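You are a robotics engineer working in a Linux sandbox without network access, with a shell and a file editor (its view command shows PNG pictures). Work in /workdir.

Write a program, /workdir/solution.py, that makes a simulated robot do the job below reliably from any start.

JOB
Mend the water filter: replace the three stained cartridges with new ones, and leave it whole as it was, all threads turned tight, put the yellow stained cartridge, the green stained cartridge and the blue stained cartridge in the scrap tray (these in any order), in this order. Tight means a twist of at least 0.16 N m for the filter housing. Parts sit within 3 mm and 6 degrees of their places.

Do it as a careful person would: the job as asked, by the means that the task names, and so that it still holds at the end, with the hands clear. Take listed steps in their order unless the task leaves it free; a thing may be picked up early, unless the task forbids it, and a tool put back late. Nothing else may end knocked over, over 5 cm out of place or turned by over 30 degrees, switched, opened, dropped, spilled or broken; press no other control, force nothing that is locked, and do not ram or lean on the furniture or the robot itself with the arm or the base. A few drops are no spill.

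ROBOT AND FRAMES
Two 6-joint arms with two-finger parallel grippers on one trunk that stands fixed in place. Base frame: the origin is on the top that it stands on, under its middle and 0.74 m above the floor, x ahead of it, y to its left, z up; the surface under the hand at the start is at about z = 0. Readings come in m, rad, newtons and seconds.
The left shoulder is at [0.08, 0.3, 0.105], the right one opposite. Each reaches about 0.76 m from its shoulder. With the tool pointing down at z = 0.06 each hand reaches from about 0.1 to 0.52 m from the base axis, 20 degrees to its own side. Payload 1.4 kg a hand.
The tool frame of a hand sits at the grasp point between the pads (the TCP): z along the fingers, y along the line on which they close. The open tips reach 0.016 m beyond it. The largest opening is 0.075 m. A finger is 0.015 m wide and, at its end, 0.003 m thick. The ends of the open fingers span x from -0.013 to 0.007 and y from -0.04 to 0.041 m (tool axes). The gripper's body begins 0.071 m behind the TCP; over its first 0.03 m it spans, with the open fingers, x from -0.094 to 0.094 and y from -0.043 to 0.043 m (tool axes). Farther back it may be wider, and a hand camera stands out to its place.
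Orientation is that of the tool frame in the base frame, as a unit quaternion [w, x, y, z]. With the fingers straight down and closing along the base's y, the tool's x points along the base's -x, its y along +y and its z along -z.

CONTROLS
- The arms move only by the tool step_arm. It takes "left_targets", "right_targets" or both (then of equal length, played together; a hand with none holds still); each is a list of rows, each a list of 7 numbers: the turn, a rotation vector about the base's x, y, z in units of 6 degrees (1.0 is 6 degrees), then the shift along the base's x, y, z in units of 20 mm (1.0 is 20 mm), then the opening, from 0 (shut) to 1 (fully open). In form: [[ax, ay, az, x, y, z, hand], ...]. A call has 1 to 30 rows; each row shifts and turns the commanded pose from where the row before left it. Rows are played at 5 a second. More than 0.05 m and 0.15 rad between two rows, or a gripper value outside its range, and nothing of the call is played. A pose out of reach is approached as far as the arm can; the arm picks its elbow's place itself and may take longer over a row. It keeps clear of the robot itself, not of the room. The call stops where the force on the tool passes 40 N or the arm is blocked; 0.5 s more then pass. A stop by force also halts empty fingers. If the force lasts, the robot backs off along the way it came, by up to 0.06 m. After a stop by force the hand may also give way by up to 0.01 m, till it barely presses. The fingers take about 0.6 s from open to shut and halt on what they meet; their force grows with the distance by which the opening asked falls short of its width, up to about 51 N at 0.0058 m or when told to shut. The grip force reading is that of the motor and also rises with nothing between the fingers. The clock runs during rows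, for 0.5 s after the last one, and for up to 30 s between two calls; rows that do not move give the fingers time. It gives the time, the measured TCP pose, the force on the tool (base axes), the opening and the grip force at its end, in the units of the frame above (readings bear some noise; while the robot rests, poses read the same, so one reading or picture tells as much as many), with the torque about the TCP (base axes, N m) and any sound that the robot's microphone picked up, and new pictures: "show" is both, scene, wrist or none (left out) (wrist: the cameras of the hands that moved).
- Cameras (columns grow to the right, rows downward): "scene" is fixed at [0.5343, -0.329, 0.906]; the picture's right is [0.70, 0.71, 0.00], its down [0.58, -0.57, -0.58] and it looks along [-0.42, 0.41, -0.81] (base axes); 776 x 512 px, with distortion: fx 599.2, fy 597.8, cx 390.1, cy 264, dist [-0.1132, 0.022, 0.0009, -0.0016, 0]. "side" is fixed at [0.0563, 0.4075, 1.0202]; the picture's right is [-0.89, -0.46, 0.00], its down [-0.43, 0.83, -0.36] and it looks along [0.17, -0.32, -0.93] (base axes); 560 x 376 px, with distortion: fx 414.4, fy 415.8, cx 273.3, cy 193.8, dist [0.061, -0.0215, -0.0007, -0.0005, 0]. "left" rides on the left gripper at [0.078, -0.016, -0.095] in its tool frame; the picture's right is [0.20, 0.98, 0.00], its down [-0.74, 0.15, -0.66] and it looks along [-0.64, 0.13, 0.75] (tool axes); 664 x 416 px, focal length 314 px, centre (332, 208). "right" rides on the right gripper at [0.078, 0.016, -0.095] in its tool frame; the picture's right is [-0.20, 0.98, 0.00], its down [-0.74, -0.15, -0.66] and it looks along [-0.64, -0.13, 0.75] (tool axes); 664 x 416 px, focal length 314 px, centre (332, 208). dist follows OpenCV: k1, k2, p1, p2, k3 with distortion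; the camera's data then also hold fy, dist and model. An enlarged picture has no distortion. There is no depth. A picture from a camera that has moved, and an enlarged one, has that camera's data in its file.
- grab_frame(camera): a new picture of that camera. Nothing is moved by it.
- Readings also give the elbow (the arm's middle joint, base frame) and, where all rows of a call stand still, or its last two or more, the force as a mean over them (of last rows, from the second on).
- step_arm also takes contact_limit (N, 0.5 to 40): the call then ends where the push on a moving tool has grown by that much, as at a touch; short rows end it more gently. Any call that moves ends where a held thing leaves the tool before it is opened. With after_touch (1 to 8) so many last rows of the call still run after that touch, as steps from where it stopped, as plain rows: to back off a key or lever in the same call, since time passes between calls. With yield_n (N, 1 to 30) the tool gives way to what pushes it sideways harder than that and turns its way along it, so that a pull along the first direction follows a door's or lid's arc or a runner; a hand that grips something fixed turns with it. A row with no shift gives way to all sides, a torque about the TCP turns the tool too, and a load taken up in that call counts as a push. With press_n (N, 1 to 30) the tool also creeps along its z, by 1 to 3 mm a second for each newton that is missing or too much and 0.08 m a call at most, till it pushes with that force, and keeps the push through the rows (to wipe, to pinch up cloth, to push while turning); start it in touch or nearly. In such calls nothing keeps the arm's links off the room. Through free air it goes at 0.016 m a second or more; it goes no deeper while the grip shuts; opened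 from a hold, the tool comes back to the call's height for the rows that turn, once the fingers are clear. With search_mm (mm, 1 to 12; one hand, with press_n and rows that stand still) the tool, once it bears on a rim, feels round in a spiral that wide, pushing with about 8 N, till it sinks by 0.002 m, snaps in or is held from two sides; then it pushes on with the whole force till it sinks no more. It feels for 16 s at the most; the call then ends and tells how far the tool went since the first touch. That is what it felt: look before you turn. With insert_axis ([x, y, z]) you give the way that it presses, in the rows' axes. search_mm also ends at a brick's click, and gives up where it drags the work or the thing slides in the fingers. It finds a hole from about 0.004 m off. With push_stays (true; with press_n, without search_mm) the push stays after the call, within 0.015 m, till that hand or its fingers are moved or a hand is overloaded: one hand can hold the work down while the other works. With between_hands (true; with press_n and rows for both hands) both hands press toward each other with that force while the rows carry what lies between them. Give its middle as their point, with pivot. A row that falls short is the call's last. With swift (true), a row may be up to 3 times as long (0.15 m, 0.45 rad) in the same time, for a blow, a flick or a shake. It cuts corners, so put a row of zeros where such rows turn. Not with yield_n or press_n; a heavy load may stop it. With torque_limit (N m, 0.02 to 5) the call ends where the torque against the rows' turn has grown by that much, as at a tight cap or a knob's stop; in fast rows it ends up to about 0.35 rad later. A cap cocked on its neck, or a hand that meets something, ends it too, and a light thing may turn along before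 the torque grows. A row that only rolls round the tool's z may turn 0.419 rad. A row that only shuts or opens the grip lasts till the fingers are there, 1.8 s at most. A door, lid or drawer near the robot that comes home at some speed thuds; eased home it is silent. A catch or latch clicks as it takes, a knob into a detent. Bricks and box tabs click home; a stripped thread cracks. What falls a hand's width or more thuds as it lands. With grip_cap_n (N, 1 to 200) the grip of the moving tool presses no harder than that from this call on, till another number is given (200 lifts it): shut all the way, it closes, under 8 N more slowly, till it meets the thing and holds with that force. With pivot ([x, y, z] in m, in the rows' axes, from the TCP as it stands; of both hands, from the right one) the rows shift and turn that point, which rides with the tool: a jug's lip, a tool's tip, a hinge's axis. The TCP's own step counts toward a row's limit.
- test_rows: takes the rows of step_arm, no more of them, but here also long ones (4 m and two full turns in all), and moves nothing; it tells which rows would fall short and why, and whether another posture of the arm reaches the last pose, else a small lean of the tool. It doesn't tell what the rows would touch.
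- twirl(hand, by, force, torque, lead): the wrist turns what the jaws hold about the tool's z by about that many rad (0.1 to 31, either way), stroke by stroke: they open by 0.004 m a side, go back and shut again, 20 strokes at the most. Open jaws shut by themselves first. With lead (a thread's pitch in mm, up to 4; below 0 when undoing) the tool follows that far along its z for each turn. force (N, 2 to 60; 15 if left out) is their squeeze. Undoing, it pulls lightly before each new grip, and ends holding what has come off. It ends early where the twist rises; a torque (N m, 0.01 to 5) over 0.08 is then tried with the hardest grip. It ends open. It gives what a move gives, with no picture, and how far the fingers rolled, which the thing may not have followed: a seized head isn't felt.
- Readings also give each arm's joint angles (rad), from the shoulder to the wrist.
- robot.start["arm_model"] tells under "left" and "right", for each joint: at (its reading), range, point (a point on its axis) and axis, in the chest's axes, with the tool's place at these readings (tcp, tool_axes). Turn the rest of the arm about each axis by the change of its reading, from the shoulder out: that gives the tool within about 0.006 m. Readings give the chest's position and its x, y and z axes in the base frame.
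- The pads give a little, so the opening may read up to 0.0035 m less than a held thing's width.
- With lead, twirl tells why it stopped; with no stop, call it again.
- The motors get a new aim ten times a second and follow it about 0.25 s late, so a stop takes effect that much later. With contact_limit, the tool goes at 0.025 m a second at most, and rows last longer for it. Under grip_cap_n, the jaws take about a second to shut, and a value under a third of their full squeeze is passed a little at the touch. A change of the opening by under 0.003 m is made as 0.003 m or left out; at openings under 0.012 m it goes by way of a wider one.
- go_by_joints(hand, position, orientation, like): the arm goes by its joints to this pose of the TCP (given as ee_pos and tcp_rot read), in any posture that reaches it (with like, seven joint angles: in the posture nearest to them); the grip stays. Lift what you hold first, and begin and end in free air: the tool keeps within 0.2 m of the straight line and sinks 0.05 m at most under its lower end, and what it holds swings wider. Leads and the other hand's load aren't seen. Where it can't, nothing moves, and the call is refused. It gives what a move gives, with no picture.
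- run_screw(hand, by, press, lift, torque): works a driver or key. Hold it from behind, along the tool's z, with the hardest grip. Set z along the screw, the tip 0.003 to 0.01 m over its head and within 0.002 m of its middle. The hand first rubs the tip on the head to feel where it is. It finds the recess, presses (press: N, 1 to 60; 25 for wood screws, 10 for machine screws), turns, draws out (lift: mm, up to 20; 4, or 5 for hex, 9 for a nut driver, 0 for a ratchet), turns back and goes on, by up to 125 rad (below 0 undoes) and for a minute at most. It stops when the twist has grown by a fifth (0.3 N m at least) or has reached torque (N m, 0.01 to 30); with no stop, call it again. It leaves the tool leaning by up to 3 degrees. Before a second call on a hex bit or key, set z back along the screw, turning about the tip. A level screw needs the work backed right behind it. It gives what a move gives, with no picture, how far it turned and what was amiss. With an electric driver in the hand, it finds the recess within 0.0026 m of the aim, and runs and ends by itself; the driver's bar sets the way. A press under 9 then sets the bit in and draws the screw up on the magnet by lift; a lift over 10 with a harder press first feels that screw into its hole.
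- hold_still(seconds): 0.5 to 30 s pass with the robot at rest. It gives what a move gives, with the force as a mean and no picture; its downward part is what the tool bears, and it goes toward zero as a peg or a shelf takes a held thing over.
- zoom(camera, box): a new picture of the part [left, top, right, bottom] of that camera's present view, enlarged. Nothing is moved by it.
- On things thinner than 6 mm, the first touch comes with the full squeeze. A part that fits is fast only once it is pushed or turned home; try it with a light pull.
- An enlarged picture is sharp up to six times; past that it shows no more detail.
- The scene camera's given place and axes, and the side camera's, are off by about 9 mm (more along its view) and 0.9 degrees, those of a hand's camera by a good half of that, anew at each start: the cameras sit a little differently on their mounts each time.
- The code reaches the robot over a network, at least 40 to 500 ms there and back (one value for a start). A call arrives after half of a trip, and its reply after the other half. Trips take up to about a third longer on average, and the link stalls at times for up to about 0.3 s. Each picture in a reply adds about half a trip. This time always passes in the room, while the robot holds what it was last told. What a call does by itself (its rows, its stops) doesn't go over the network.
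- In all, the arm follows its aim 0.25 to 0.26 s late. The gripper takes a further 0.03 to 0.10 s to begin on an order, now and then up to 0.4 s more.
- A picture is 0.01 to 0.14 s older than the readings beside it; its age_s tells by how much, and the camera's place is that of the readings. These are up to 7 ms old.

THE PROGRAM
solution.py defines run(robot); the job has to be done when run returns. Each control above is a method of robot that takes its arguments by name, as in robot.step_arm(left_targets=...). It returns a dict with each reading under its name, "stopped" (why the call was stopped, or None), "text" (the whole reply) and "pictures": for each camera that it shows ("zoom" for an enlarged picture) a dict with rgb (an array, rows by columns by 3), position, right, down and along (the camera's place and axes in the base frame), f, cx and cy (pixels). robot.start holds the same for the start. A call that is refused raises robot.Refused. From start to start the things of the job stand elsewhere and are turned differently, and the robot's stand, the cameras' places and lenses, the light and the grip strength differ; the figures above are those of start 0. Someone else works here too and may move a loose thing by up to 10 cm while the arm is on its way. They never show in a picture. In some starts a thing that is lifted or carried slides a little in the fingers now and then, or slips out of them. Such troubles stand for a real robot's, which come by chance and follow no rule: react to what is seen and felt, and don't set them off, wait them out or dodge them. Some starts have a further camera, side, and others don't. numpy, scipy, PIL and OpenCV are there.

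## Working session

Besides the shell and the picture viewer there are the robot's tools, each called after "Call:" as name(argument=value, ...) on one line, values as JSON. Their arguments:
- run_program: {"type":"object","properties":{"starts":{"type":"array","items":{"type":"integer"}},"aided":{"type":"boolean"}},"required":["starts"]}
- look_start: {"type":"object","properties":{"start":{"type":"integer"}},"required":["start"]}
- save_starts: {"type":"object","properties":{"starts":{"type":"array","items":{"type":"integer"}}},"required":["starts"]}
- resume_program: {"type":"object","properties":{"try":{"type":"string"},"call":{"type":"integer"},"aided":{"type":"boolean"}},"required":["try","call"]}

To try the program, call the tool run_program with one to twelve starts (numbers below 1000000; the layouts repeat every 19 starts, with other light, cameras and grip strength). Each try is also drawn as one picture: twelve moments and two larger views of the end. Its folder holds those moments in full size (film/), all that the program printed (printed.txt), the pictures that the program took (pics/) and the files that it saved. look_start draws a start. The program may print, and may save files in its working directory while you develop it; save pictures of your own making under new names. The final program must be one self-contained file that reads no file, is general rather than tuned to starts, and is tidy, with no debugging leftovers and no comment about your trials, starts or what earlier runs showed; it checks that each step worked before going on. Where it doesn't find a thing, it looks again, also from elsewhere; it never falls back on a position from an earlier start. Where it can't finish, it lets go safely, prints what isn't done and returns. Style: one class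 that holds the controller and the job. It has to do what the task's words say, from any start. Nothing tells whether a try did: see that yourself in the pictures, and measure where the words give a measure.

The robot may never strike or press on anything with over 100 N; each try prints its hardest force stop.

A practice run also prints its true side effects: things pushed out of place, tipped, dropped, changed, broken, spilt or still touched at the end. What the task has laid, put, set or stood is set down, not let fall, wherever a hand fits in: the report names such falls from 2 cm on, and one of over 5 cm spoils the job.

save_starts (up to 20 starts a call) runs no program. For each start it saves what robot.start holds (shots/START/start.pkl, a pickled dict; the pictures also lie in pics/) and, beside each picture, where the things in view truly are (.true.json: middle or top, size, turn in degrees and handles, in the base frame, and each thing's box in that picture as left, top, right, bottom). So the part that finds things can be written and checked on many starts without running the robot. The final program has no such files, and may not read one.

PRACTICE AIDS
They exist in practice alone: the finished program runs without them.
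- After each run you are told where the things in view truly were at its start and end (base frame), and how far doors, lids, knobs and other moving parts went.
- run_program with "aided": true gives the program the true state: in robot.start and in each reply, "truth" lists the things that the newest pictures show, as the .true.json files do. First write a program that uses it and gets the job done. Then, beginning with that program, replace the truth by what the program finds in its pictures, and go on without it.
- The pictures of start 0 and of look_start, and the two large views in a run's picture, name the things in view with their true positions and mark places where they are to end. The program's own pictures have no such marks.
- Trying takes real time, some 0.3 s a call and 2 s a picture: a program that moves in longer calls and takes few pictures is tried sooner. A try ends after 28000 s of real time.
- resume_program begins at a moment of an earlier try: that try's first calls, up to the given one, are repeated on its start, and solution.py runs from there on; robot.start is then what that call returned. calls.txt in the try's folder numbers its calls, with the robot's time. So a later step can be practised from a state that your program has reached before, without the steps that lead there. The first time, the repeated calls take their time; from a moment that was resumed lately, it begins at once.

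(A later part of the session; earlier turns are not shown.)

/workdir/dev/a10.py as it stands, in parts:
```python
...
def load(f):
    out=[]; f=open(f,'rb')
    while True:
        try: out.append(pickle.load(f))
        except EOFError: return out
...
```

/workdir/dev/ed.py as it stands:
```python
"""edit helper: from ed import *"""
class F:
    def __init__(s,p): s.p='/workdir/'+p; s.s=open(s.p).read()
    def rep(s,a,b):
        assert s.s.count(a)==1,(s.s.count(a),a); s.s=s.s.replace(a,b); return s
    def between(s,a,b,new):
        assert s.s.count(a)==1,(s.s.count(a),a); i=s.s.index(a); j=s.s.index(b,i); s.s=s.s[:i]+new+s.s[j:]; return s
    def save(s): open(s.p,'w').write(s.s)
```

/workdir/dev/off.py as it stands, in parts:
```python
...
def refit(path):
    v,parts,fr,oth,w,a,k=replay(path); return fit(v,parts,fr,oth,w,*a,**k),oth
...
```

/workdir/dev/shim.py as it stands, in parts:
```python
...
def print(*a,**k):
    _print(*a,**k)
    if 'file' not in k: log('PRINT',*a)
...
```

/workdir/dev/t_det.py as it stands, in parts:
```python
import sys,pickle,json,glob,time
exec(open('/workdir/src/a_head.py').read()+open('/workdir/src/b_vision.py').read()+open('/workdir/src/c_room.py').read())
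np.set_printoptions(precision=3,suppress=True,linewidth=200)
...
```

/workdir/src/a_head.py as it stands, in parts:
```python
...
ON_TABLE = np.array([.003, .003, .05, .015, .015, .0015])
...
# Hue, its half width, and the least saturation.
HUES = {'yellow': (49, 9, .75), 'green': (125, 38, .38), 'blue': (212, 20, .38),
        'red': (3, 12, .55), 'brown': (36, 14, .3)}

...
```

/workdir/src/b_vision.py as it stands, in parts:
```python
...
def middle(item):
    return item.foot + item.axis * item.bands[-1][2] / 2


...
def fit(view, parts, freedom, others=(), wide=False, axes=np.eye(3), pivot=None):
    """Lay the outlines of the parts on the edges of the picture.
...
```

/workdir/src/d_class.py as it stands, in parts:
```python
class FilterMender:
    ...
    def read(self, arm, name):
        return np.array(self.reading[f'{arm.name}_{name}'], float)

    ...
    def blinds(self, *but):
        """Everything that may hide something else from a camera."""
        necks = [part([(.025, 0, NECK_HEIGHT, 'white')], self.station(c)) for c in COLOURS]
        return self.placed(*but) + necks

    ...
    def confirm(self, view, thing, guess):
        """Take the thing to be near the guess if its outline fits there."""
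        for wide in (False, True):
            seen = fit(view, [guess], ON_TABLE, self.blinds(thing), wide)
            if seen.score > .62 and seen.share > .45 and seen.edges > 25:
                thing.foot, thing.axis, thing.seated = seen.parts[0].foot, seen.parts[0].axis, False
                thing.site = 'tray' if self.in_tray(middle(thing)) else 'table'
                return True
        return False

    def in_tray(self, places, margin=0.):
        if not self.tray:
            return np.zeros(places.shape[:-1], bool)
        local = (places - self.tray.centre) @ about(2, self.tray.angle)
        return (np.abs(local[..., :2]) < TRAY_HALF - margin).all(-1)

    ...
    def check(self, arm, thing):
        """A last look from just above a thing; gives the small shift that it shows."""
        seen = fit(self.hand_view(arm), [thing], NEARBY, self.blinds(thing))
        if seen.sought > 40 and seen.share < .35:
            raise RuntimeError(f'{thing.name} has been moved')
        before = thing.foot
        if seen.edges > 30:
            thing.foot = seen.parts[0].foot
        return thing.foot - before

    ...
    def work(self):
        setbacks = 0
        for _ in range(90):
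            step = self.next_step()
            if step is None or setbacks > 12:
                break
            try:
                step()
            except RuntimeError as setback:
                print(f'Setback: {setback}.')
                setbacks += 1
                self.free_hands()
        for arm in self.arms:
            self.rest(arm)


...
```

View /tmp/m.png

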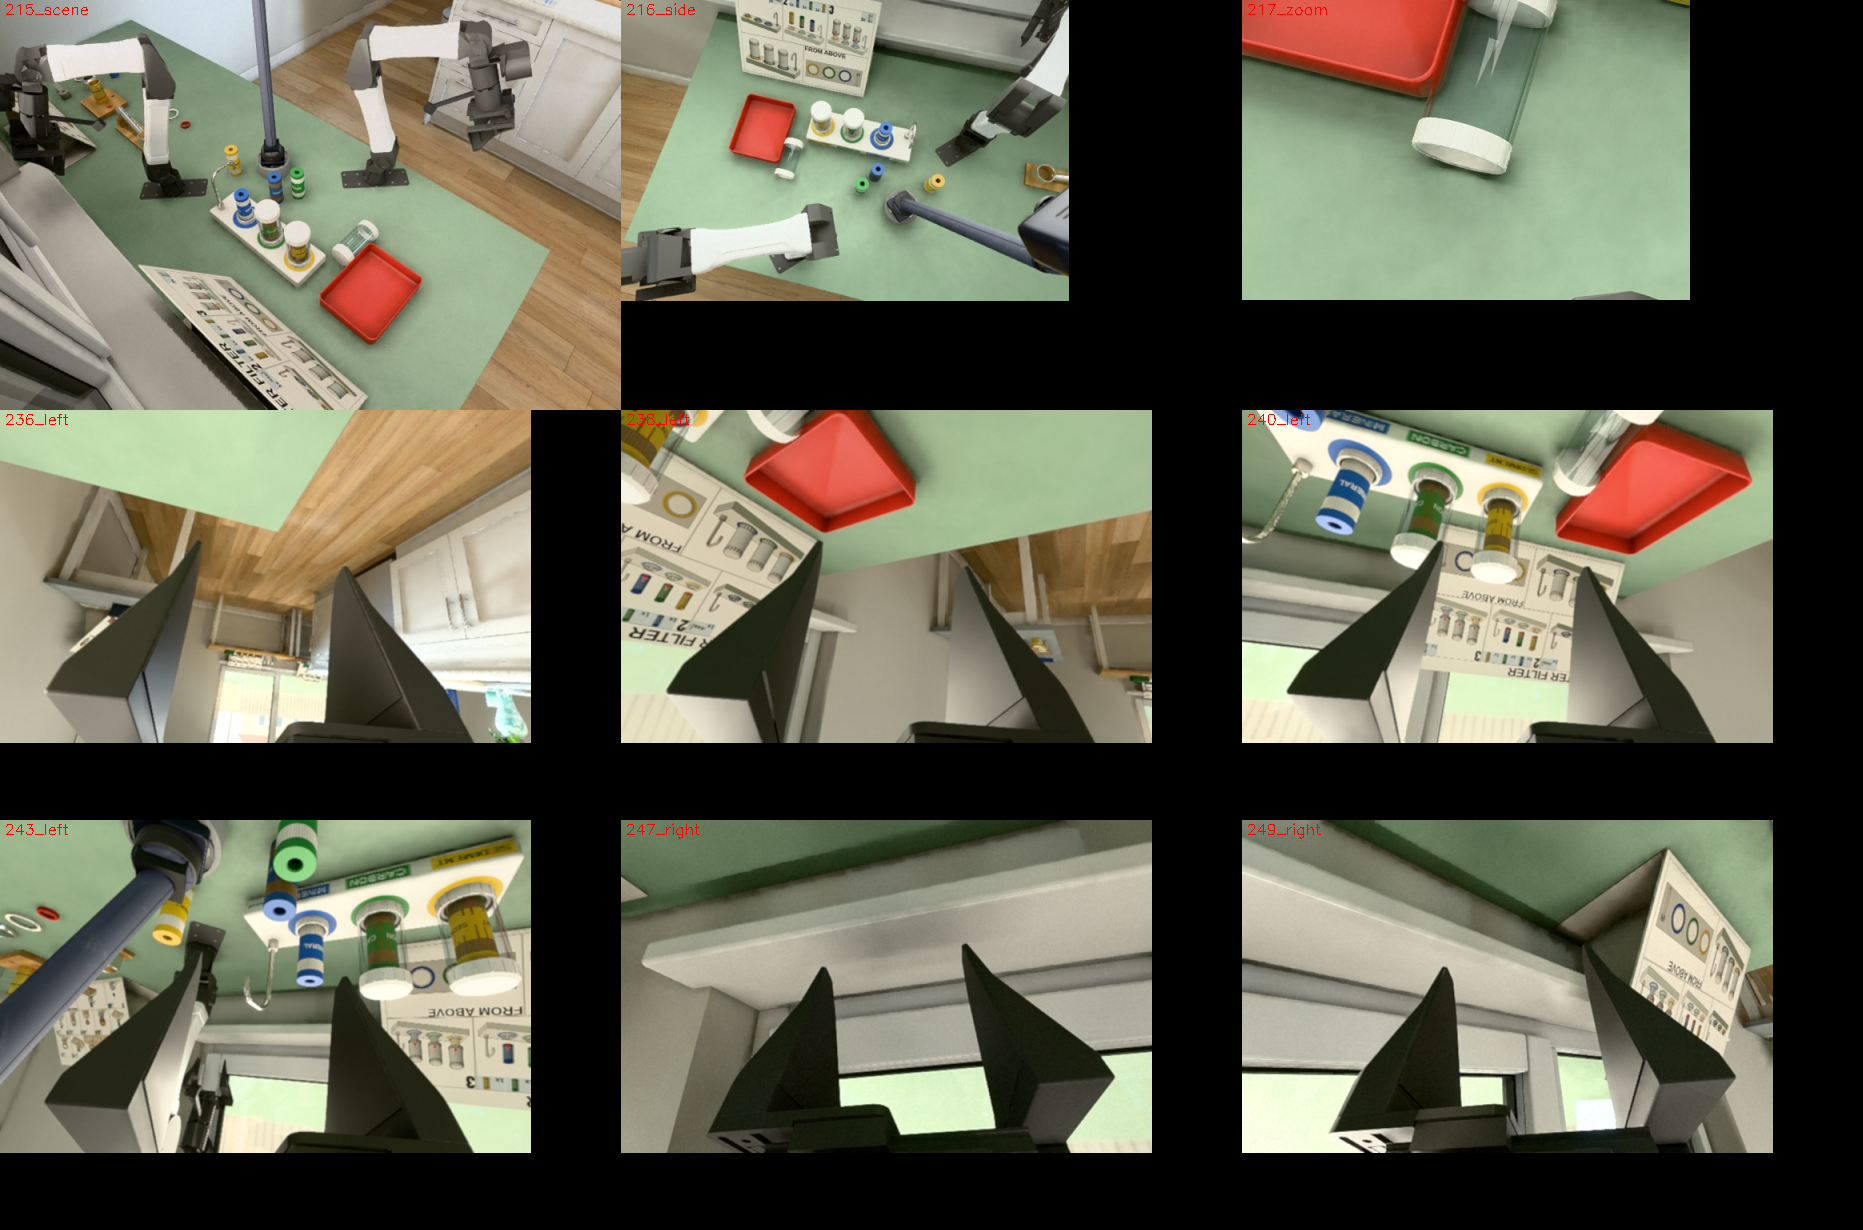

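```bash
cd /workdir/dev; python - <<'E'
from ed import *
F('src/a_head.py').rep("""HUES = {'yellow': (49, 9, .75), 'green': (125, 38, .38), 'blue': (212, 20, .38),
        'red': (3, 12, .55), 'brown': (36, 14, .3)}""","""HUES = {'yellow': (48, 10, .75), 'green': (119, 44, .38), 'blue': (226, 34, .38),
        'red': (3, 12, .55), 'brown': (35, 15, .3)}""").save()
F('src/d_class.py').rep("""        for wide in (False, True):
            seen = fit(view, [guess], ON_TABLE, self.blinds(thing), wide)
            if seen.score > .62 and seen.share > .45 and seen.edges > 25:""","""        score, share = (.45, .28) if self.in_tray(middle(guess)) else (.62, .45)
        for wide in (False, True):
            seen = fit(view, [guess], ON_TABLE, self.blinds(thing), wide)
            if seen.score > score and seen.share > share and seen.edges > 25:""").rep(
"if seen.sought > 40 and seen.share < .35:","if seen.sought > 40 and seen.share < .35 and seen.score < .85:").rep(
"""                setbacks += 1
""","""                setbacks += 1 + 7 * (step == self.find_things)
""").save()
E
cd ..; cat > /tmp/a.py <<'E'
exec(open('/workdir/dev/off.py').read())
L=pickle.load(open('/tmp/L.pkl','rb'))
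for f in L:
    r,o=refit(f); print(f'e{r.edges} {r.share:.2f} s{r.score:.2f}',end=' | ')
E
python /tmp/a.py; echo; python dev/t_det.py 2>&1 | tail -22 | cut -c1-200; python dev/build.py
```

```text
e46 0.37 s0.62 | e48 0.39 s0.53 | e46 0.38 s0.62 | e42 0.34 s0.46 | e51 0.42 s0.65 | e40 0.32 s0.52 | e71 0.56 s0.71 | e47 0.39 s0.54 | e57 0.46 s0.58 | e52 0.41 s0.73 | e57 0.45 s0.62 | e61 0.53 s0.54 | e56 0.45 s0.62 | e54 0.43 s0.55 | e51 0.42 s0.54 | e54 0.45 s0.61 | e39 0.32 s0.51 | e46 0.37 s0.53 | e35 0.30 s0.50 | e63 0.50 s0.58 | e75 0.60 s0.73 | 
 8 scene F 0.98  11  90 | b 0.79/0.62  14 | g 0.87/0.62   9 | y 0.70/0.58  11 | T 1.00  15  -3 1.6s
 8 side  F 0.94  16  90 | b 0.84/0.39  14 | g 0.87/0.39  17 | y 0.86/0.61  14 | T 0.99  15   0 1.1s
 9 scene F 0.80  69  90 | b 0.65/0.52 133 | g 0.88/0.73  50 | y 0.63/0.62 194 | T 0.95 110  -3 2.2s
 9 side  F 0.91   8  90 | b 0.90/0.43   4 | g 0.95/0.45   7 | y 0.99/0.61   5 | T 0.84   6  -6 1.4s
10 scene F 0.87  13  90 | b 0.99/0.57  12 | g 1.00/0.65  14 | y 0.90/0.48  16 | T 0.77  20 168 1.6s
10 side  F 0.93   2  88 | b 0.83/0.54   4 | g 0.94/0.60   6 | y 0.76/0.53   9 | T 1.00   6  -3 1.5s
11 scene F 0.90  21  90 | b 0.97/0.50  18 | g 0.97/0.59  23 | y 0.82/0.42  18 | T 0.85  30   3 1.7s
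11 side  F 0.92  16  90 | b 0.97/0.56  14 | g 0.93/0.60  14 | y 0.79/0.49  12 | T 0.79  15   0 1.8s
12 scene F 0.98   9  88 | b 0.99/0.61  11 | g 0.99/0.63  10 | y 0.89/0.54  11 | T 1.00  19   0 2.5s
12 side  F 0.77   7  90 | b 0.91/0.58  12 | g 0.97/0.68  13 | y 0.65/0.61  13 | T 1.00  11   0 2.1s
13 scene F 0.88   5  88 | b 0.98/0.63   5 | g 0.68/0.61 237 | y 0.97/0.61   4 | T 1.00  10   0 2.5s
13 side  F 0.93   4  90 | b 0.98/0.43   2 | g 0.85/0.35   7 | y 0.82/0.41   3 | T 0.97   8  -3 1.7s
14 scene F 0.93  11  46 | b 0.80/0.49   9 | g 0.82/0.57  10 | y 0.81/0.57   9 | T 0.91  18 135 1.9s
14 side  F 0.91   2  44 | b 0.84/0.42   5 | g 0.92/0.57   4 | y 0.79/0.53   6 | T 0.84   7 138 2.0s
15 scene F 0.96  17  90 | b 0.99/0.66  11 | g 1.00/0.68   7 | y 0.84/0.56   7 | T 1.00  22   0 2.4s
15 side  F 0.89  11  90 | b 0.96/0.64   8 | g 1.00/0.66   3 | y 0.65/0.60   6 | T 0.85   8   0 2.7s
16 scene F 0.94  19  88 | b 0.97/0.59  21 | g 1.00/0.66  26 | y 0.56/0.42 245 | T 1.00  20  -3 2.0s
16 side  F 0.77  27  92 | b 0.91/0.60  28 | g 0.97/0.69  29 | y 0.71/0.41  26 | T 0.93  23  -3 1.6s
17 scene F 0.85   4  90 | b 0.93/0.52   5 | g 0.53/0.52 174 | y 0.91/0.48   7 | T 0.82  20  -3 2.1s
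17 side  F 0.80  31  90 | b 0.64/0.53  48 | g 0.54/0.48 181 | y 0.96/0.67  27 | T 1.00  23   0 2.9s
18 scene F 0.97   7  90 | b 0.99/0.60   9 | g 0.87/0.64   5 | y 0.91/0.52  11 | T 0.96  11   0 2.0s
18 side  F 0.92   5  90 | b 0.91/0.44   2 | g 0.92/0.40   5 | y 0.84/0.46   4 | T 0.63  13   0 1.3s
1735 lines
```

Call:
run_program(starts=[1,2,3,4,5,6,8,9,11,13,15,16], aided=true)

```text
start 1: the program ran to its end; ended at 1536 s after 855 calls; force stops 0; side effects: none; picture: runs/022_start1/film.png
truly, at the start (base frame, m): filter cartridge middle [0.259, 0.043, 0.048], turned 10.0 degrees; filter cartridge middle [0.297, -0.224, 0.048], turned -59.0 degrees; filter cartridge middle [0.325, -0.327, 0.048], turned 46.0 degrees; filter housing middle [0.395, 0.187, 0.093], turned -90.0 degrees; filter housing middle [0.395, 0.092, 0.093], turned -90.0 degrees; filter housing middle [0.395, -0.003, 0.093], turned -90.0 degrees; stained cartridge middle [0.395, 0.187, 0.082], turned -90.0 degrees; stained cartridge middle [0.395, 0.092, 0.082], turned -90.0 degrees; stained cartridge middle [0.395, -0.003, 0.082], turned -90.0 degrees; filter scrap top [0.345, 0.365, 0.004], turned -90.0 degrees; scrap tray middle [0.345, 0.365, 0.02], turned -90.0 degrees; leaflet middle [0.6, 0.35, 0.133], turned -96.0 degrees; filter base middle [0.395, 0.065, 0.085], turned -90.0 degrees; limiter ring middle [0.255, -0.485, 0.005], turned -90.0 degrees; swivel spout middle [0.395, -0.563, 0.052], turned 0.0 degrees; spout rest middle [0.395, -0.563, 0.023], turned 0.0 degrees
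truly, at the end (base frame, m): filter cartridge middle [0.394, 0.187, 0.082], turned 41.0 degrees; filter cartridge middle [0.395, 0.092, 0.082], turned -9.0 degrees; filter cartridge middle [0.395, -0.003, 0.082], turned 158.0 degrees; filter housing middle [0.395, 0.187, 0.093], turned 148.0 degrees; filter housing middle [0.395, 0.092, 0.093], turned 144.0 degrees; filter housing middle [0.395, -0.003, 0.093], turned 86.0 degrees; stained cartridge middle [0.284, 0.318, 0.052], turned -9.0 degrees; stained cartridge middle [0.366, 0.404, 0.052], turned 5.0 degrees; stained cartridge middle [0.282, 0.401, 0.052], turned -74.0 degrees; filter scrap top [0.345, 0.365, 0.004], turned -90.0 degrees; limiter ring middle [0.255, -0.485, 0.005], turned -90.0 degrees; glide ring middle [0.255, -0.575, 0.004], turned -90.0 degrees; foot ring middle [0.255, -0.675, 0.006], turned -90.0 degrees; swivel spout middle [0.395, -0.563, 0.052], turned 0.0 degrees; scrap tray middle [0.345, 0.365, 0.02], turned -90.0 degrees; spout rest middle [0.395, -0.563, 0.023], turned 0.0 degrees

start 2: the program ran to its end; ended at 1693 s after 869 calls; force stops 0; side effects: none; picture: runs/022_start2/film.png
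truly, at the start (base frame, m): filter cartridge middle [0.367, -0.162, 0.048], turned -99.0 degrees; filter cartridge middle [0.18, 0.095, 0.048], turned 138.0 degrees; filter cartridge middle [0.252, -0.311, 0.048], turned 164.0 degrees; filter housing middle [0.395, 0.187, 0.093], turned -90.0 degrees; filter housing middle [0.395, 0.092, 0.093], turned -90.0 degrees; filter housing middle [0.395, -0.003, 0.093], turned -90.0 degrees; stained cartridge middle [0.395, 0.187, 0.082], turned -90.0 degrees; stained cartridge middle [0.395, 0.092, 0.082], turned -90.0 degrees; stained cartridge middle [0.395, -0.003, 0.082], turned -90.0 degrees; filter scrap top [0.345, 0.365, 0.004], turned -90.0 degrees; scrap tray middle [0.345, 0.365, 0.02], turned -90.0 degrees; leaflet middle [0.616, 0.325, 0.133], turned -90.0 degrees; filter base middle [0.395, 0.065, 0.085], turned -90.0 degrees; limiter ring middle [0.255, -0.485, 0.005], turned -90.0 degrees; swivel spout middle [0.395, -0.563, 0.052], turned 0.0 degrees; spout rest middle [0.395, -0.563, 0.023], turned 0.0 degrees
truly, at the end (base frame, m): filter cartridge middle [0.394, 0.188, 0.082], turned -88.0 degrees; filter cartridge middle [0.392, 0.093, 0.082], turned 142.0 degrees; filter cartridge middle [0.389, -0.002, 0.082], turned -155.0 degrees; filter housing middle [0.394, 0.188, 0.093], turned 134.0 degrees; filter housing middle [0.392, 0.093, 0.093], turned 133.0 degrees; filter housing middle [0.389, -0.002, 0.093], turned 75.0 degrees; stained cartridge middle [0.278, 0.321, 0.052], turned -48.0 degrees; stained cartridge middle [0.395, 0.404, 0.052], turned -11.0 degrees; stained cartridge middle [0.284, 0.409, 0.052], turned -12.0 degrees; filter scrap top [0.345, 0.365, 0.004], turned -90.0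 degrees; limiter ring middle [0.255, -0.485, 0.005], turned -90.0 degrees; glide ring middle [0.255, -0.575, 0.004], turned -90.0 degrees; foot ring middle [0.255, -0.675, 0.006], turned -90.0 degrees; swivel spout middle [0.395, -0.563, 0.052], turned 0.0 degrees; scrap tray middle [0.345, 0.365, 0.02], turned -90.0 degrees; spout rest middle [0.395, -0.563, 0.023], turned 0.0 degrees

start 3: the program ran to its end; ended at 1773 s after 815 calls; force stops 0; side effects: none; picture: runs/022_start3/film.png
truly, at the start (base frame, m): filter cartridge middle [0.091, -0.17, 0.048], turned 76.0 degrees; filter cartridge middle [0.25, -0.198, 0.048], turned 90.0 degrees; filter cartridge middle [0.194, 0.018, 0.048], turned -71.0 degrees; filter housing middle [0.345, 0.137, 0.093], turned -90.0 degrees; filter housing middle [0.345, 0.042, 0.093], turned -90.0 degrees; filter housing middle [0.345, -0.053, 0.093], turned -90.0 degrees; stained cartridge middle [0.345, 0.137, 0.082], turned -90.0 degrees; stained cartridge middle [0.345, 0.042, 0.082], turned -90.0 degrees; stained cartridge middle [0.345, -0.053, 0.082], turned -90.0 degrees; filter scrap top [0.295, 0.315, 0.004], turned -90.0 degrees; leaflet middle [0.55, 0.249, 0.133], turned -83.0 degrees; scrap tray middle [0.295, 0.315, 0.02], turned -90.0 degrees; filter base middle [0.345, 0.015, 0.085], turned -90.0 degrees; swivel spout middle [0.345, -0.613, 0.052], turned 0.0 degrees; spout rest middle [0.345, -0.613, 0.023], turned 0.0 degrees
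truly, at the end (base frame, m): filter cartridge middle [0.344, 0.137, 0.082], turned 146.0 degrees; filter cartridge middle [0.345, 0.042, 0.082], turned 141.0 degrees; filter cartridge middle [0.345, -0.052, 0.082], turned -60.0 degrees; filter housing middle [0.345, 0.137, 0.093], turned 140.0 degrees; filter housing middle [0.345, 0.042, 0.093], turned 107.0 degrees; filter housing middle [0.345, -0.053, 0.093], turned 108.0 degrees; stained cartridge middle [0.269, 0.291, 0.052], turned 20.0 degrees; stained cartridge middle [0.333, 0.351, 0.052], turned 17.0 degrees; stained cartridge middle [0.242, 0.357, 0.052], turned 51.0 degrees; filter scrap top [0.295, 0.315, 0.004], turned -90.0 degrees; limiter ring middle [0.205, -0.535, 0.005], turned -90.0 degrees; glide ring middle [0.205, -0.625, 0.004], turned -90.0 degrees; swivel spout middle [0.345, -0.613, 0.052], turned 0.0 degrees; spout rest middle [0.345, -0.613, 0.023], turned 0.0 degrees; scrap tray middle [0.295, 0.315, 0.02], turned -90.0 degrees; foot ring middle [0.205, -0.725, 0.006], turned -90.0 degrees

start 4: the program ran to its end; ended at 1742 s after 790 calls; force stops 0; side effects: none; picture: runs/022_start4/film.png
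truly, at the start (base frame, m): filter cartridge middle [0.374, -0.21, 0.048], turned -74.0 degrees; filter cartridge middle [0.28, -0.221, 0.048], turned 107.0 degrees; filter cartridge middle [0.171, 0.106, 0.048], turned 104.0 degrees; filter housing middle [0.345, 0.137, 0.093], turned -90.0 degrees; filter housing middle [0.345, 0.042, 0.093], turned -90.0 degrees; filter housing middle [0.345, -0.053, 0.093], turned -90.0 degrees; stained cartridge middle [0.345, 0.137, 0.082], turned -90.0 degrees; stained cartridge middle [0.345, 0.042, 0.082], turned -90.0 degrees; stained cartridge middle [0.345, -0.053, 0.082], turned -90.0 degrees; filter scrap top [0.295, 0.315, 0.004], turned -90.0 degrees; leaflet middle [0.536, 0.306, 0.133], turned -96.0 degrees; scrap tray middle [0.295, 0.315, 0.02], turned -90.0 degrees; filter base middle [0.345, 0.015, 0.085], turned -90.0 degrees; limiter ring middle [0.205, -0.535, 0.005], turned -90.0 degrees; swivel spout middle [0.345, -0.613, 0.052], turned 0.0 degrees; spout rest middle [0.345, -0.613, 0.023], turned 0.0 degrees
truly, at the end (base frame, m): filter cartridge middle [0.347, 0.133, 0.082], turned -46.0 degrees; filter cartridge middle [0.348, 0.038, 0.082], turned 145.0 degrees; filter cartridge middle [0.351, -0.057, 0.082], turned 102.0 degrees; filter housing middle [0.347, 0.133, 0.093], turned 140.0 degrees; filter housing middle [0.349, 0.038, 0.093], turned 145.0 degrees; filter housing middle [0.351, -0.057, 0.093], turned 84.0 degrees; stained cartridge middle [0.301, 0.294, 0.052], turned -107.0 degrees; stained cartridge middle [0.355, 0.357, 0.052], turned -30.0 degrees; stained cartridge middle [0.238, 0.354, 0.052], turned 41.0 degrees; filter scrap top [0.295, 0.315, 0.004], turned -90.0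 degrees; limiter ring middle [0.205, -0.535, 0.005], turned -90.0 degrees; glide ring middle [0.205, -0.625, 0.004], turned -90.0 degrees; swivel spout middle [0.345, -0.613, 0.052], turned 0.0 degrees; scrap tray middle [0.295, 0.315, 0.02], turned -90.0 degrees; spout rest middle [0.345, -0.613, 0.023], turned 0.0 degrees; foot ring middle [0.205, -0.725, 0.006], turned -90.0 degrees

start 5: the program ran to its end; ended at 1608 s after 855 calls; force stops 0; side effects: none; picture: runs/022_start5/film.png
truly, at the start (base frame, m): filter cartridge middle [0.301, -0.309, 0.048], turned 45.0 degrees; filter cartridge middle [0.19, -0.178, 0.048], turned -60.0 degrees; filter cartridge middle [0.165, 0.015, 0.048], turned 107.0 degrees; filter housing middle [0.395, 0.187, 0.093], turned -90.0 degrees; filter housing middle [0.395, 0.092, 0.093], turned -90.0 degrees; filter housing middle [0.395, -0.003, 0.093], turned -90.0 degrees; stained cartridge middle [0.395, 0.187, 0.082], turned -90.0 degrees; stained cartridge middle [0.395, 0.092, 0.082], turned -90.0 degrees; stained cartridge middle [0.395, -0.003, 0.082], turned -90.0 degrees; filter scrap top [0.345, 0.365, 0.004], turned -90.0 degrees; scrap tray middle [0.345, 0.365, 0.02], turned -90.0 degrees; leaflet middle [0.593, 0.321, 0.133], turned -86.0 degrees; filter base middle [0.395, 0.065, 0.085], turned -90.0 degrees; swivel spout middle [0.395, -0.563, 0.052], turned 0.0 degrees; spout rest middle [0.395, -0.563, 0.023], turned 0.0 degrees; glide ring middle [0.255, -0.575, 0.004], turned -90.0 degrees
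truly, at the end (base frame, m): filter cartridge middle [0.396, 0.187, 0.082], turned 89.0 degrees; filter cartridge middle [0.395, 0.092, 0.082], turned -44.0 degrees; filter cartridge middle [0.395, -0.002, 0.082], turned 114.0 degrees; filter housing middle [0.395, 0.187, 0.093], turned 145.0 degrees; filter housing middle [0.395, 0.092, 0.093], turned 146.0 degrees; filter housing middle [0.395, -0.003, 0.093], turned 97.0 degrees; stained cartridge middle [0.285, 0.331, 0.052], turned -5.0 degrees; stained cartridge middle [0.364, 0.408, 0.052], turned -19.0 degrees; stained cartridge middle [0.279, 0.407, 0.052], turned 1.0 degrees; filter scrap top [0.345, 0.365, 0.004], turned -90.0 degrees; limiter ring middle [0.255, -0.485, 0.005], turned -90.0 degrees; glide ring middle [0.255, -0.575, 0.004], turned -90.0 degrees; foot ring middle [0.255, -0.675, 0.006], turned -90.0 degrees; swivel spout middle [0.395, -0.563, 0.052], turned 0.0 degrees; scrap tray middle [0.345, 0.365, 0.02], turned -90.0 degrees; spout rest middle [0.395, -0.563, 0.023], turned 0.0 degrees
Setback: the left hand has no room for the new green cartridge.

start 6: the program ran to its end; ended at 888 s after 425 calls; force stops 0; side effects: none; picture: runs/022_start6/film.png
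truly, at the start (base frame, m): filter cartridge middle [0.252, -0.287, 0.048], turned 8.0 degrees; filter cartridge middle [0.236, 0.038, 0.048], turned -170.0 degrees; filter cartridge middle [0.234, -0.103, 0.048], turned -11.0 degrees; filter housing middle [0.395, 0.187, 0.093], turned -90.0 degrees; filter housing middle [0.395, 0.092, 0.093], turned -90.0 degrees; filter housing middle [0.395, -0.003, 0.093], turned -90.0 degrees; stained cartridge middle [0.395, 0.187, 0.082], turned -90.0 degrees; stained cartridge middle [0.395, 0.092, 0.082], turned -90.0 degrees; stained cartridge middle [0.395, -0.003, 0.082], turned -90.0 degrees; filter scrap top [0.345, 0.365, 0.004], turned -90.0 degrees; scrap tray middle [0.345, 0.365, 0.02], turned -90.0 degrees; leaflet middle [0.588, 0.302, 0.133], turned -89.0 degrees; filter base middle [0.395, 0.065, 0.085], turned -90.0 degrees; limiter ring middle [0.255, -0.485, 0.005], turned -90.0 degrees; swivel spout middle [0.395, -0.563, 0.052], turned 0.0 degrees; spout rest middle [0.395, -0.563, 0.023], turned 0.0 degrees
truly, at the end (base frame, m): filter cartridge middle [0.252, -0.287, 0.048], turned 8.0 degrees; filter cartridge middle [0.236, 0.038, 0.048], turned -170.0 degrees; filter cartridge middle [0.395, -0.002, 0.082], turned -10.0 degrees; filter housing middle [0.393, 0.187, 0.093], turned -89.0 degrees; filter housing middle [0.394, 0.092, 0.099], turned 3.0 degrees; filter housing middle [0.395, -0.003, 0.093], turned 89.0 degrees; stained cartridge middle [0.393, 0.187, 0.082], turned -89.0 degrees; stained cartridge middle [0.394, 0.092, 0.082], turned -88.0 degrees; stained cartridge middle [0.14, -0.033, 0.048], turned -111.0 degrees; filter scrap top [0.345, 0.365, 0.004], turned -90.0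 degrees; limiter ring middle [0.255, -0.485, 0.005], turned -90.0 degrees; glide ring middle [0.255, -0.575, 0.004], turned -90.0 degrees; foot ring middle [0.255, -0.675, 0.006], turned -90.0 degrees; swivel spout middle [0.395, -0.563, 0.052], turned 0.0 degrees; scrap tray middle [0.345, 0.365, 0.02], turned -90.0 degrees; spout rest middle [0.395, -0.563, 0.023], turned 0.0 degrees
Setback: the left arm was stopped in row 12 (left hand): the held thing left the tool; the commanded pose is now the measured one.
Setback: the left arm was stopped in row 13 (left hand): the held thing left the tool; the commanded pose is now the measured one.
Setback: the left arm was stopped in row 12 (left hand): the held thing left the tool; the commanded pose is now the measured one.
Setback: the left arm was stopped in row 12 (left hand): the held thing left the tool; the commanded pose is now the measured one.
Setback: the left arm was stopped in row 13 (left hand): the held thing left the tool; the commanded pose is now the measured one.
Setback: the left arm was stopped in row 12 (left hand): the held thing left the tool; the commanded pose is now the measured one.
Setback: the left arm was stopped in row 13 (left hand): the held thing left the tool; the commanded pose is now the measured one.
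Setback: the left arm was stopped in row 13 (left hand): the held thing left the tool; the commanded pose is now the measured one.
Setback: the left arm was stopped in row 13 (left hand): the held thing left the tool; the commanded pose is now the measured one.
Setback: the left arm was stopped in row 13 (left hand): the held thing left the tool; the commanded pose is now the measured one.
Setback: the left arm was stopped in row 14 (left hand): the held thing left the tool; the commanded pose is now the measured one.
Setback: the left arm was stopped in row 13 (left hand): the held thing left the tool; the commanded pose is now the measured one.
Setback: the left arm was stopped in row 13 (left hand): the held thing left the tool; the commanded pose is now the measured one.

start 8: the program ran to its end; ended at 1438 s after 671 calls; force stops 0; side effects: none; picture: runs/022_start8/film.png
truly, at the start (base frame, m): filter cartridge middle [0.224, -0.22, 0.048], turned -95.0 degrees; filter cartridge middle [0.191, -0.374, 0.048], turned 135.0 degrees; filter cartridge middle [0.164, -0.136, 0.048], turned 55.0 degrees; filter housing middle [0.345, 0.087, 0.093], turned -90.0 degrees; filter housing middle [0.345, -0.008, 0.093], turned -90.0 degrees; filter housing middle [0.345, -0.103, 0.093], turned -90.0 degrees; stained cartridge middle [0.345, 0.087, 0.082], turned -90.0 degrees; stained cartridge middle [0.345, -0.008, 0.082], turned -90.0 degrees; stained cartridge middle [0.345, -0.103, 0.082], turned -90.0 degrees; filter scrap top [0.295, 0.265, 0.004], turned -90.0 degrees; scrap tray middle [0.295, 0.265, 0.02], turned -90.0 degrees; leaflet middle [0.541, 0.184, 0.133], turned -96.0 degrees; filter base middle [0.345, -0.035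, 0.085], turned -90.0 degrees; limiter ring middle [0.205, -0.585, 0.005], turned -90.0 degrees; swivel spout middle [0.345, -0.663, 0.052], turned 0.0 degrees; spout rest middle [0.345, -0.663, 0.023], turned 0.0 degrees
truly, at the end (base frame, m): filter cartridge middle [0.345, 0.088, 0.082], turned -84.0 degrees; filter cartridge middle [0.344, -0.007, 0.082], turned 177.0 degrees; filter cartridge middle [0.344, -0.102, 0.082], turned 66.0 degrees; filter housing middle [0.345, 0.088, 0.093], turned 126.0 degrees; filter housing middle [0.345, -0.007, 0.093], turned 151.0 degrees; filter housing middle [0.345, -0.102, 0.093], turned 74.0 degrees; stained cartridge middle [0.256, 0.246, 0.052], turned -60.0 degrees; stained cartridge middle [0.333, 0.31, 0.052], turned -82.0 degrees; stained cartridge middle [0.239, 0.318, 0.052], turned -69.0 degrees; filter scrap top [0.295, 0.265, 0.004], turned -90.0 degrees; limiter ring middle [0.205, -0.585, 0.005], turned -90.0 degrees; glide ring middle [0.205, -0.675, 0.004], turned -90.0 degrees; swivel spout middle [0.345, -0.663, 0.052], turned 0.0 degrees; spout rest middle [0.345, -0.663, 0.023], turned 0.0 degrees; foot ring middle [0.205, -0.775, 0.006], turned -90.0 degrees; scrap tray middle [0.295, 0.265, 0.02], turned -90.0 degrees

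start 9: the program ran to its end; ended at 484 s after 207 calls; force stops 0; side effects: none; picture: runs/022_start9/film.png
truly, at the start (base frame, m): filter cartridge middle [0.347, -0.213, 0.048], turned -71.0 degrees; filter cartridge middle [0.202, -0.018, 0.048], turned 49.0 degrees; filter cartridge middle [0.224, -0.187, 0.048], turned -90.0 degrees; filter housing middle [0.395, 0.187, 0.093], turned -90.0 degrees; filter housing middle [0.395, 0.092, 0.093], turned -90.0 degrees; filter housing middle [0.395, -0.003, 0.093], turned -90.0 degrees; stained cartridge middle [0.395, 0.187, 0.082], turned -90.0 degrees; stained cartridge middle [0.395, 0.092, 0.082], turned -90.0 degrees; stained cartridge middle [0.395, -0.003, 0.082], turned -90.0 degrees; filter scrap top [0.345, 0.365, 0.004], turned -90.0 degrees; scrap tray middle [0.345, 0.365, 0.02], turned -90.0 degrees; leaflet middle [0.577, 0.256, 0.133], turned -92.0 degrees; filter base middle [0.395, 0.065, 0.085], turned -90.0 degrees; swivel spout middle [0.395, -0.563, 0.052], turned 0.0 degrees; spout rest middle [0.395, -0.563, 0.023], turned 0.0 degrees
truly, at the end (base frame, m): filter cartridge middle [0.347, -0.213, 0.048], turned -71.0 degrees; filter cartridge middle [0.202, -0.018, 0.048], turned 49.0 degrees; filter cartridge middle [0.224, -0.187, 0.048], turned -90.0 degrees; filter housing middle [0.395, 0.187, 0.093], turned -90.0 degrees; filter housing middle [0.395, 0.092, 0.093], turned -90.0 degrees; filter housing middle [0.395, -0.003, 0.099], turned 91.0 degrees; stained cartridge middle [0.395, 0.187, 0.082], turned -90.0 degrees; stained cartridge middle [0.395, 0.092, 0.082], turned -90.0 degrees; stained cartridge middle [0.395, -0.003, 0.082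], turned -90.0 degrees; filter scrap top [0.345, 0.365, 0.004], turned -90.0 degrees; limiter ring middle [0.255, -0.485, 0.005], turned -90.0 degrees; glide ring middle [0.255, -0.575, 0.004], turned -90.0 degrees; foot ring middle [0.255, -0.675, 0.006], turned -90.0 degrees; swivel spout middle [0.395, -0.563, 0.052], turned 0.0 degrees; spout rest middle [0.395, -0.563, 0.023], turned 0.0 degrees; scrap tray middle [0.345, 0.365, 0.02], turned -90.0 degrees
Setback: the left arm was stopped in row 12 (left hand): the held thing left the tool; the commanded pose is now the measured one.
Setback: the housing of the blue station was not found.
Setback: the housing of the blue station was not found.

start 11: the program ran to its end; ended at 1554 s after 729 calls; force stops 0; side effects: none; picture: runs/022_start11/film.png
truly, at the start (base frame, m): filter cartridge middle [0.283, -0.064, 0.048], turned -170.0 degrees; filter cartridge middle [0.236, 0.07, 0.048], turned 144.0 degrees; filter cartridge middle [0.217, -0.226, 0.048], turned 37.0 degrees; filter housing middle [0.395, 0.187, 0.093], turned -90.0 degrees; filter housing middle [0.395, 0.092, 0.093], turned -90.0 degrees; filter housing middle [0.395, -0.003, 0.093], turned -90.0 degrees; stained cartridge middle [0.395, 0.187, 0.082], turned -90.0 degrees; stained cartridge middle [0.395, 0.092, 0.082], turned -90.0 degrees; stained cartridge middle [0.395, -0.003, 0.082], turned -90.0 degrees; filter scrap top [0.345, 0.365, 0.004], turned -90.0 degrees; scrap tray middle [0.345, 0.365, 0.02], turned -90.0 degrees; leaflet middle [0.606, 0.371, 0.133], turned -86.0 degrees; filter base middle [0.395, 0.065, 0.085], turned -90.0 degrees; limiter ring middle [0.255, -0.485, 0.005],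 turned -90.0 degrees; swivel spout middle [0.395, -0.563, 0.052], turned 0.0 degrees; spout rest middle [0.395, -0.563, 0.023], turned 0.0 degrees
truly, at the end (base frame, m): filter cartridge middle [0.394, 0.187, 0.082], turned -163.0 degrees; filter cartridge middle [0.394, 0.092, 0.082], turned 144.0 degrees; filter cartridge middle [0.395, -0.003, 0.082], turned 52.0 degrees; filter housing middle [0.395, 0.187, 0.093], turned 132.0 degrees; filter housing middle [0.395, 0.092, 0.093], turned 140.0 degrees; filter housing middle [0.395, -0.003, 0.093], turned 111.0 degrees; stained cartridge middle [0.285, 0.323, 0.052], turned 1.0 degrees; stained cartridge middle [0.374, 0.402, 0.052], turned -34.0 degrees; stained cartridge middle [0.292, 0.403, 0.052], turned 3.0 degrees; filter scrap top [0.345, 0.365, 0.004], turned -90.0 degrees; limiter ring middle [0.255, -0.485, 0.005], turned -90.0 degrees; glide ring middle [0.255, -0.575, 0.004], turned -90.0 degrees; foot ring middle [0.255, -0.675, 0.006], turned -90.0 degrees; swivel spout middle [0.395, -0.563, 0.052], turned 0.0 degrees; scrap tray middle [0.345, 0.365, 0.02], turned -90.0 degrees; spout rest middle [0.395, -0.563, 0.023], turned 0.0 degrees
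Setback: the left hand has no room for the new blue cartridge.

start 13: the program ran to its end; ended at 913 s after 453 calls; force stops 0; side effects: none; picture: runs/022_start13/film.png
truly, at the start (base frame, m): filter cartridge middle [0.234, -0.297, 0.048], turned -32.0 degrees; filter cartridge middle [0.172, -0.185, 0.048], turned 75.0 degrees; filter cartridge middle [0.217, 0.022, 0.048], turned 79.0 degrees; filter housing middle [0.345, 0.087, 0.093], turned -90.0 degrees; filter housing middle [0.345, -0.008, 0.093], turned -90.0 degrees; filter housing middle [0.345, -0.103, 0.093], turned -90.0 degrees; stained cartridge middle [0.345, 0.087, 0.082], turned -90.0 degrees; stained cartridge middle [0.345, -0.008, 0.082], turned -90.0 degrees; stained cartridge middle [0.345, -0.103, 0.082], turned -90.0 degrees; filter scrap top [0.295, 0.265, 0.004], turned -90.0 degrees; scrap tray middle [0.295, 0.265, 0.02], turned -90.0 degrees; leaflet middle [0.567, 0.181, 0.133], turned -91.0 degrees; filter base middle [0.345, -0.035, 0.085], turned -90.0 degrees; limiter ring middle [0.205, -0.585, 0.005], turned -90.0 degrees; swivel spout middle [0.345, -0.663, 0.052], turned 0.0 degrees; spout rest middle [0.345, -0.663, 0.023], turned 0.0 degrees
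truly, at the end (base frame, m): filter cartridge middle [0.234, -0.297, 0.048], turned -32.0 degrees; filter cartridge middle [0.172, -0.185, 0.048], turned 75.0 degrees; filter cartridge middle [0.197, 0.146, 0.019], turned 44.0 degrees; filter housing middle [0.345, 0.087, 0.093], turned -90.0 degrees; filter housing middle [0.345, -0.008, 0.093], turned -90.0 degrees; filter housing middle [0.148, -0.075, 0.059], turned 85.0 degrees; stained cartridge middle [0.345, 0.087, 0.082], turned -90.0 degrees; stained cartridge middle [0.345, -0.008, 0.082], turned -90.0 degrees; stained cartridge middle [0.345, -0.103, 0.082], turned -63.0 degrees; filter scrap top [0.295, 0.265, 0.004], turned -90.0 degrees; limiter ring middle [0.205, -0.585, 0.005], turned -90.0 degrees; glide ring middle [0.205, -0.675, 0.004], turned -90.0 degrees; swivel spout middle [0.345, -0.663, 0.052], turned 0.0 degrees; spout rest middle [0.345, -0.663, 0.023], turned 0.0 degrees; scrap tray middle [0.295, 0.265, 0.02], turned -90.0 degrees; foot ring middle [0.205, -0.775, 0.006], turned -90.0 degrees
Setback: the left arm was stopped in row 8 (left hand): the held thing left the tool; the commanded pose is now the measured one.
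Setback: the new blue cartridge does not come down.
Setback: the new blue cartridge does not come down.
Setback: the left arm was stopped in row 22 (left hand): the arm was blocked; the commanded pose is now the measured one.
Setback: the new blue cartridge is not where it was.
Setback: the new blue cartridge is not where it was.
Setback: the new blue cartridge is not where it was.
Setback: the new blue cartridge is not where it was.
Setback: the new blue cartridge is not where it was.
Setback: the new blue cartridge is not where it was.
Setback: the new blue cartridge is not where it was.
Setback: the new blue cartridge is not where it was.
Setback: the new blue cartridge is not where it was.

start 15: the program ran to its end; ended at 929 s after 427 calls; force stops 0; side effects: none; picture: runs/022_start15/film.png
truly, at the start (base frame, m): filter cartridge middle [0.357, -0.311, 0.048], turned 134.0 degrees; filter cartridge middle [0.281, -0.319, 0.048], turned 117.0 degrees; filter cartridge middle [0.182, -0.075, 0.048], turned -156.0 degrees; filter housing middle [0.395, 0.187, 0.093], turned -90.0 degrees; filter housing middle [0.395, 0.092, 0.093], turned -90.0 degrees; filter housing middle [0.395, -0.003, 0.093], turned -90.0 degrees; stained cartridge middle [0.395, 0.187, 0.082], turned -90.0 degrees; stained cartridge middle [0.395, 0.092, 0.082], turned -90.0 degrees; stained cartridge middle [0.395, -0.003, 0.082], turned -90.0 degrees; filter scrap top [0.345, 0.365, 0.004], turned -90.0 degrees; scrap tray middle [0.345, 0.365, 0.02], turned -90.0 degrees; leaflet middle [0.596, 0.269, 0.133], turned -98.0 degrees; filter base middle [0.395, 0.065, 0.085], turned -90.0 degrees; limiter ring middle [0.255, -0.485, 0.005], turned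 -90.0 degrees; swivel spout middle [0.395, -0.563, 0.052], turned 0.0 degrees; spout rest middle [0.395, -0.563, 0.023], turned 0.0 degrees
truly, at the end (base frame, m): filter cartridge middle [0.357, -0.311, 0.048], turned 134.0 degrees; filter cartridge middle [0.396, 0.092, 0.082], turned -176.0 degrees; filter cartridge middle [0.396, -0.003, 0.082], turned -152.0 degrees; filter housing middle [0.395, 0.187, 0.093], turned -90.0 degrees; filter housing middle [0.224, 0.237, 0.029], turned -64.0 degrees; filter housing middle [0.395, -0.003, 0.093], turned 61.0 degrees; stained cartridge middle [0.395, 0.187, 0.082], turned -90.0 degrees; stained cartridge middle [0.251, -0.02, 0.048], turned -77.0 degrees; stained cartridge middle [0.253, -0.147, 0.048], turned -104.0 degrees; filter scrap top [0.345, 0.367, 0.004], turned -91.0 degrees; limiter ring middle [0.255, -0.485, 0.005], turned -90.0 degrees; glide ring middle [0.255, -0.575, 0.004], turned -90.0 degrees; foot ring middle [0.255, -0.675, 0.006], turned -90.0 degrees; swivel spout middle [0.395, -0.563, 0.052], turned 0.0 degrees; scrap tray middle [0.345, 0.367, 0.02], turned -91.0 degrees; spout rest middle [0.395, -0.563, 0.023], turned 0.0 degrees
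Setback: the left arm was stopped in row 8 (left hand): the held thing left the tool; the commanded pose is now the measured one.
Setback: the housing of the green station was not found.
Setback: the housing of the green station was not found.

start 16: the program ran to its end; ended at 1866 s after 860 calls; force stops 0; side effects: none; picture: runs/022_start16/film.png
truly, at the start (base frame, m): filter cartridge middle [0.442, -0.309, 0.048], turned 11.0 degrees; filter cartridge middle [0.279, -0.364, 0.048], turned 22.0 degrees; filter cartridge middle [0.239, -0.214, 0.048], turned 28.0 degrees; filter housing middle [0.345, 0.037, 0.093], turned -90.0 degrees; filter housing middle [0.345, -0.058, 0.093], turned -90.0 degrees; filter housing middle [0.345, -0.153, 0.093], turned -90.0 degrees; stained cartridge middle [0.345, 0.037, 0.082], turned -90.0 degrees; stained cartridge middle [0.345, -0.058, 0.082], turned -90.0 degrees; stained cartridge middle [0.345, -0.153, 0.082], turned -90.0 degrees; filter scrap top [0.295, 0.215, 0.004], turned -90.0 degrees; leaflet middle [0.557, 0.245, 0.133], turned -84.0 degrees; scrap tray middle [0.295, 0.215, 0.02], turned -90.0 degrees; filter base middle [0.345, -0.085, 0.085], turned -90.0 degrees; limiter ring middle [0.205, -0.635, 0.005], turned -90.0 degrees; swivel spout middle [0.345, -0.713, 0.052], turned 0.0 degrees; spout rest middle [0.345, -0.713, 0.023], turned 0.0 degrees
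truly, at the end (base frame, m): filter cartridge middle [0.346, 0.038, 0.082], turned 76.0 degrees; filter cartridge middle [0.345, -0.058, 0.082], turned 92.0 degrees; filter cartridge middle [0.346, -0.152, 0.082], turned -59.0 degrees; filter housing middle [0.345, 0.038, 0.093], turned 125.0 degrees; filter housing middle [0.346, -0.057, 0.093], turned 80.0 degrees; filter housing middle [0.346, -0.152, 0.093], turned 105.0 degrees; stained cartridge middle [0.226, 0.183, 0.052], turned -140.0 degrees; stained cartridge middle [0.318, 0.256, 0.052], turned -19.0 degrees; stained cartridge middle [0.237, 0.262, 0.052], turned -44.0 degrees; filter scrap top [0.295, 0.215, 0.004], turned -90.0 degrees; limiter ring middle [0.205, -0.635, 0.005], turned -90.0 degrees; glide ring middle [0.205, -0.725, 0.004], turned -90.0 degrees; swivel spout middle [0.345, -0.713, 0.052], turned 0.0 degrees; spout rest middle [0.345, -0.713, 0.023], turned 0.0 degrees; foot ring middle [0.205, -0.825, 0.006], turned -90.0 degrees; scrap tray middle [0.295, 0.215, 0.02], turned -90.0 degrees
```

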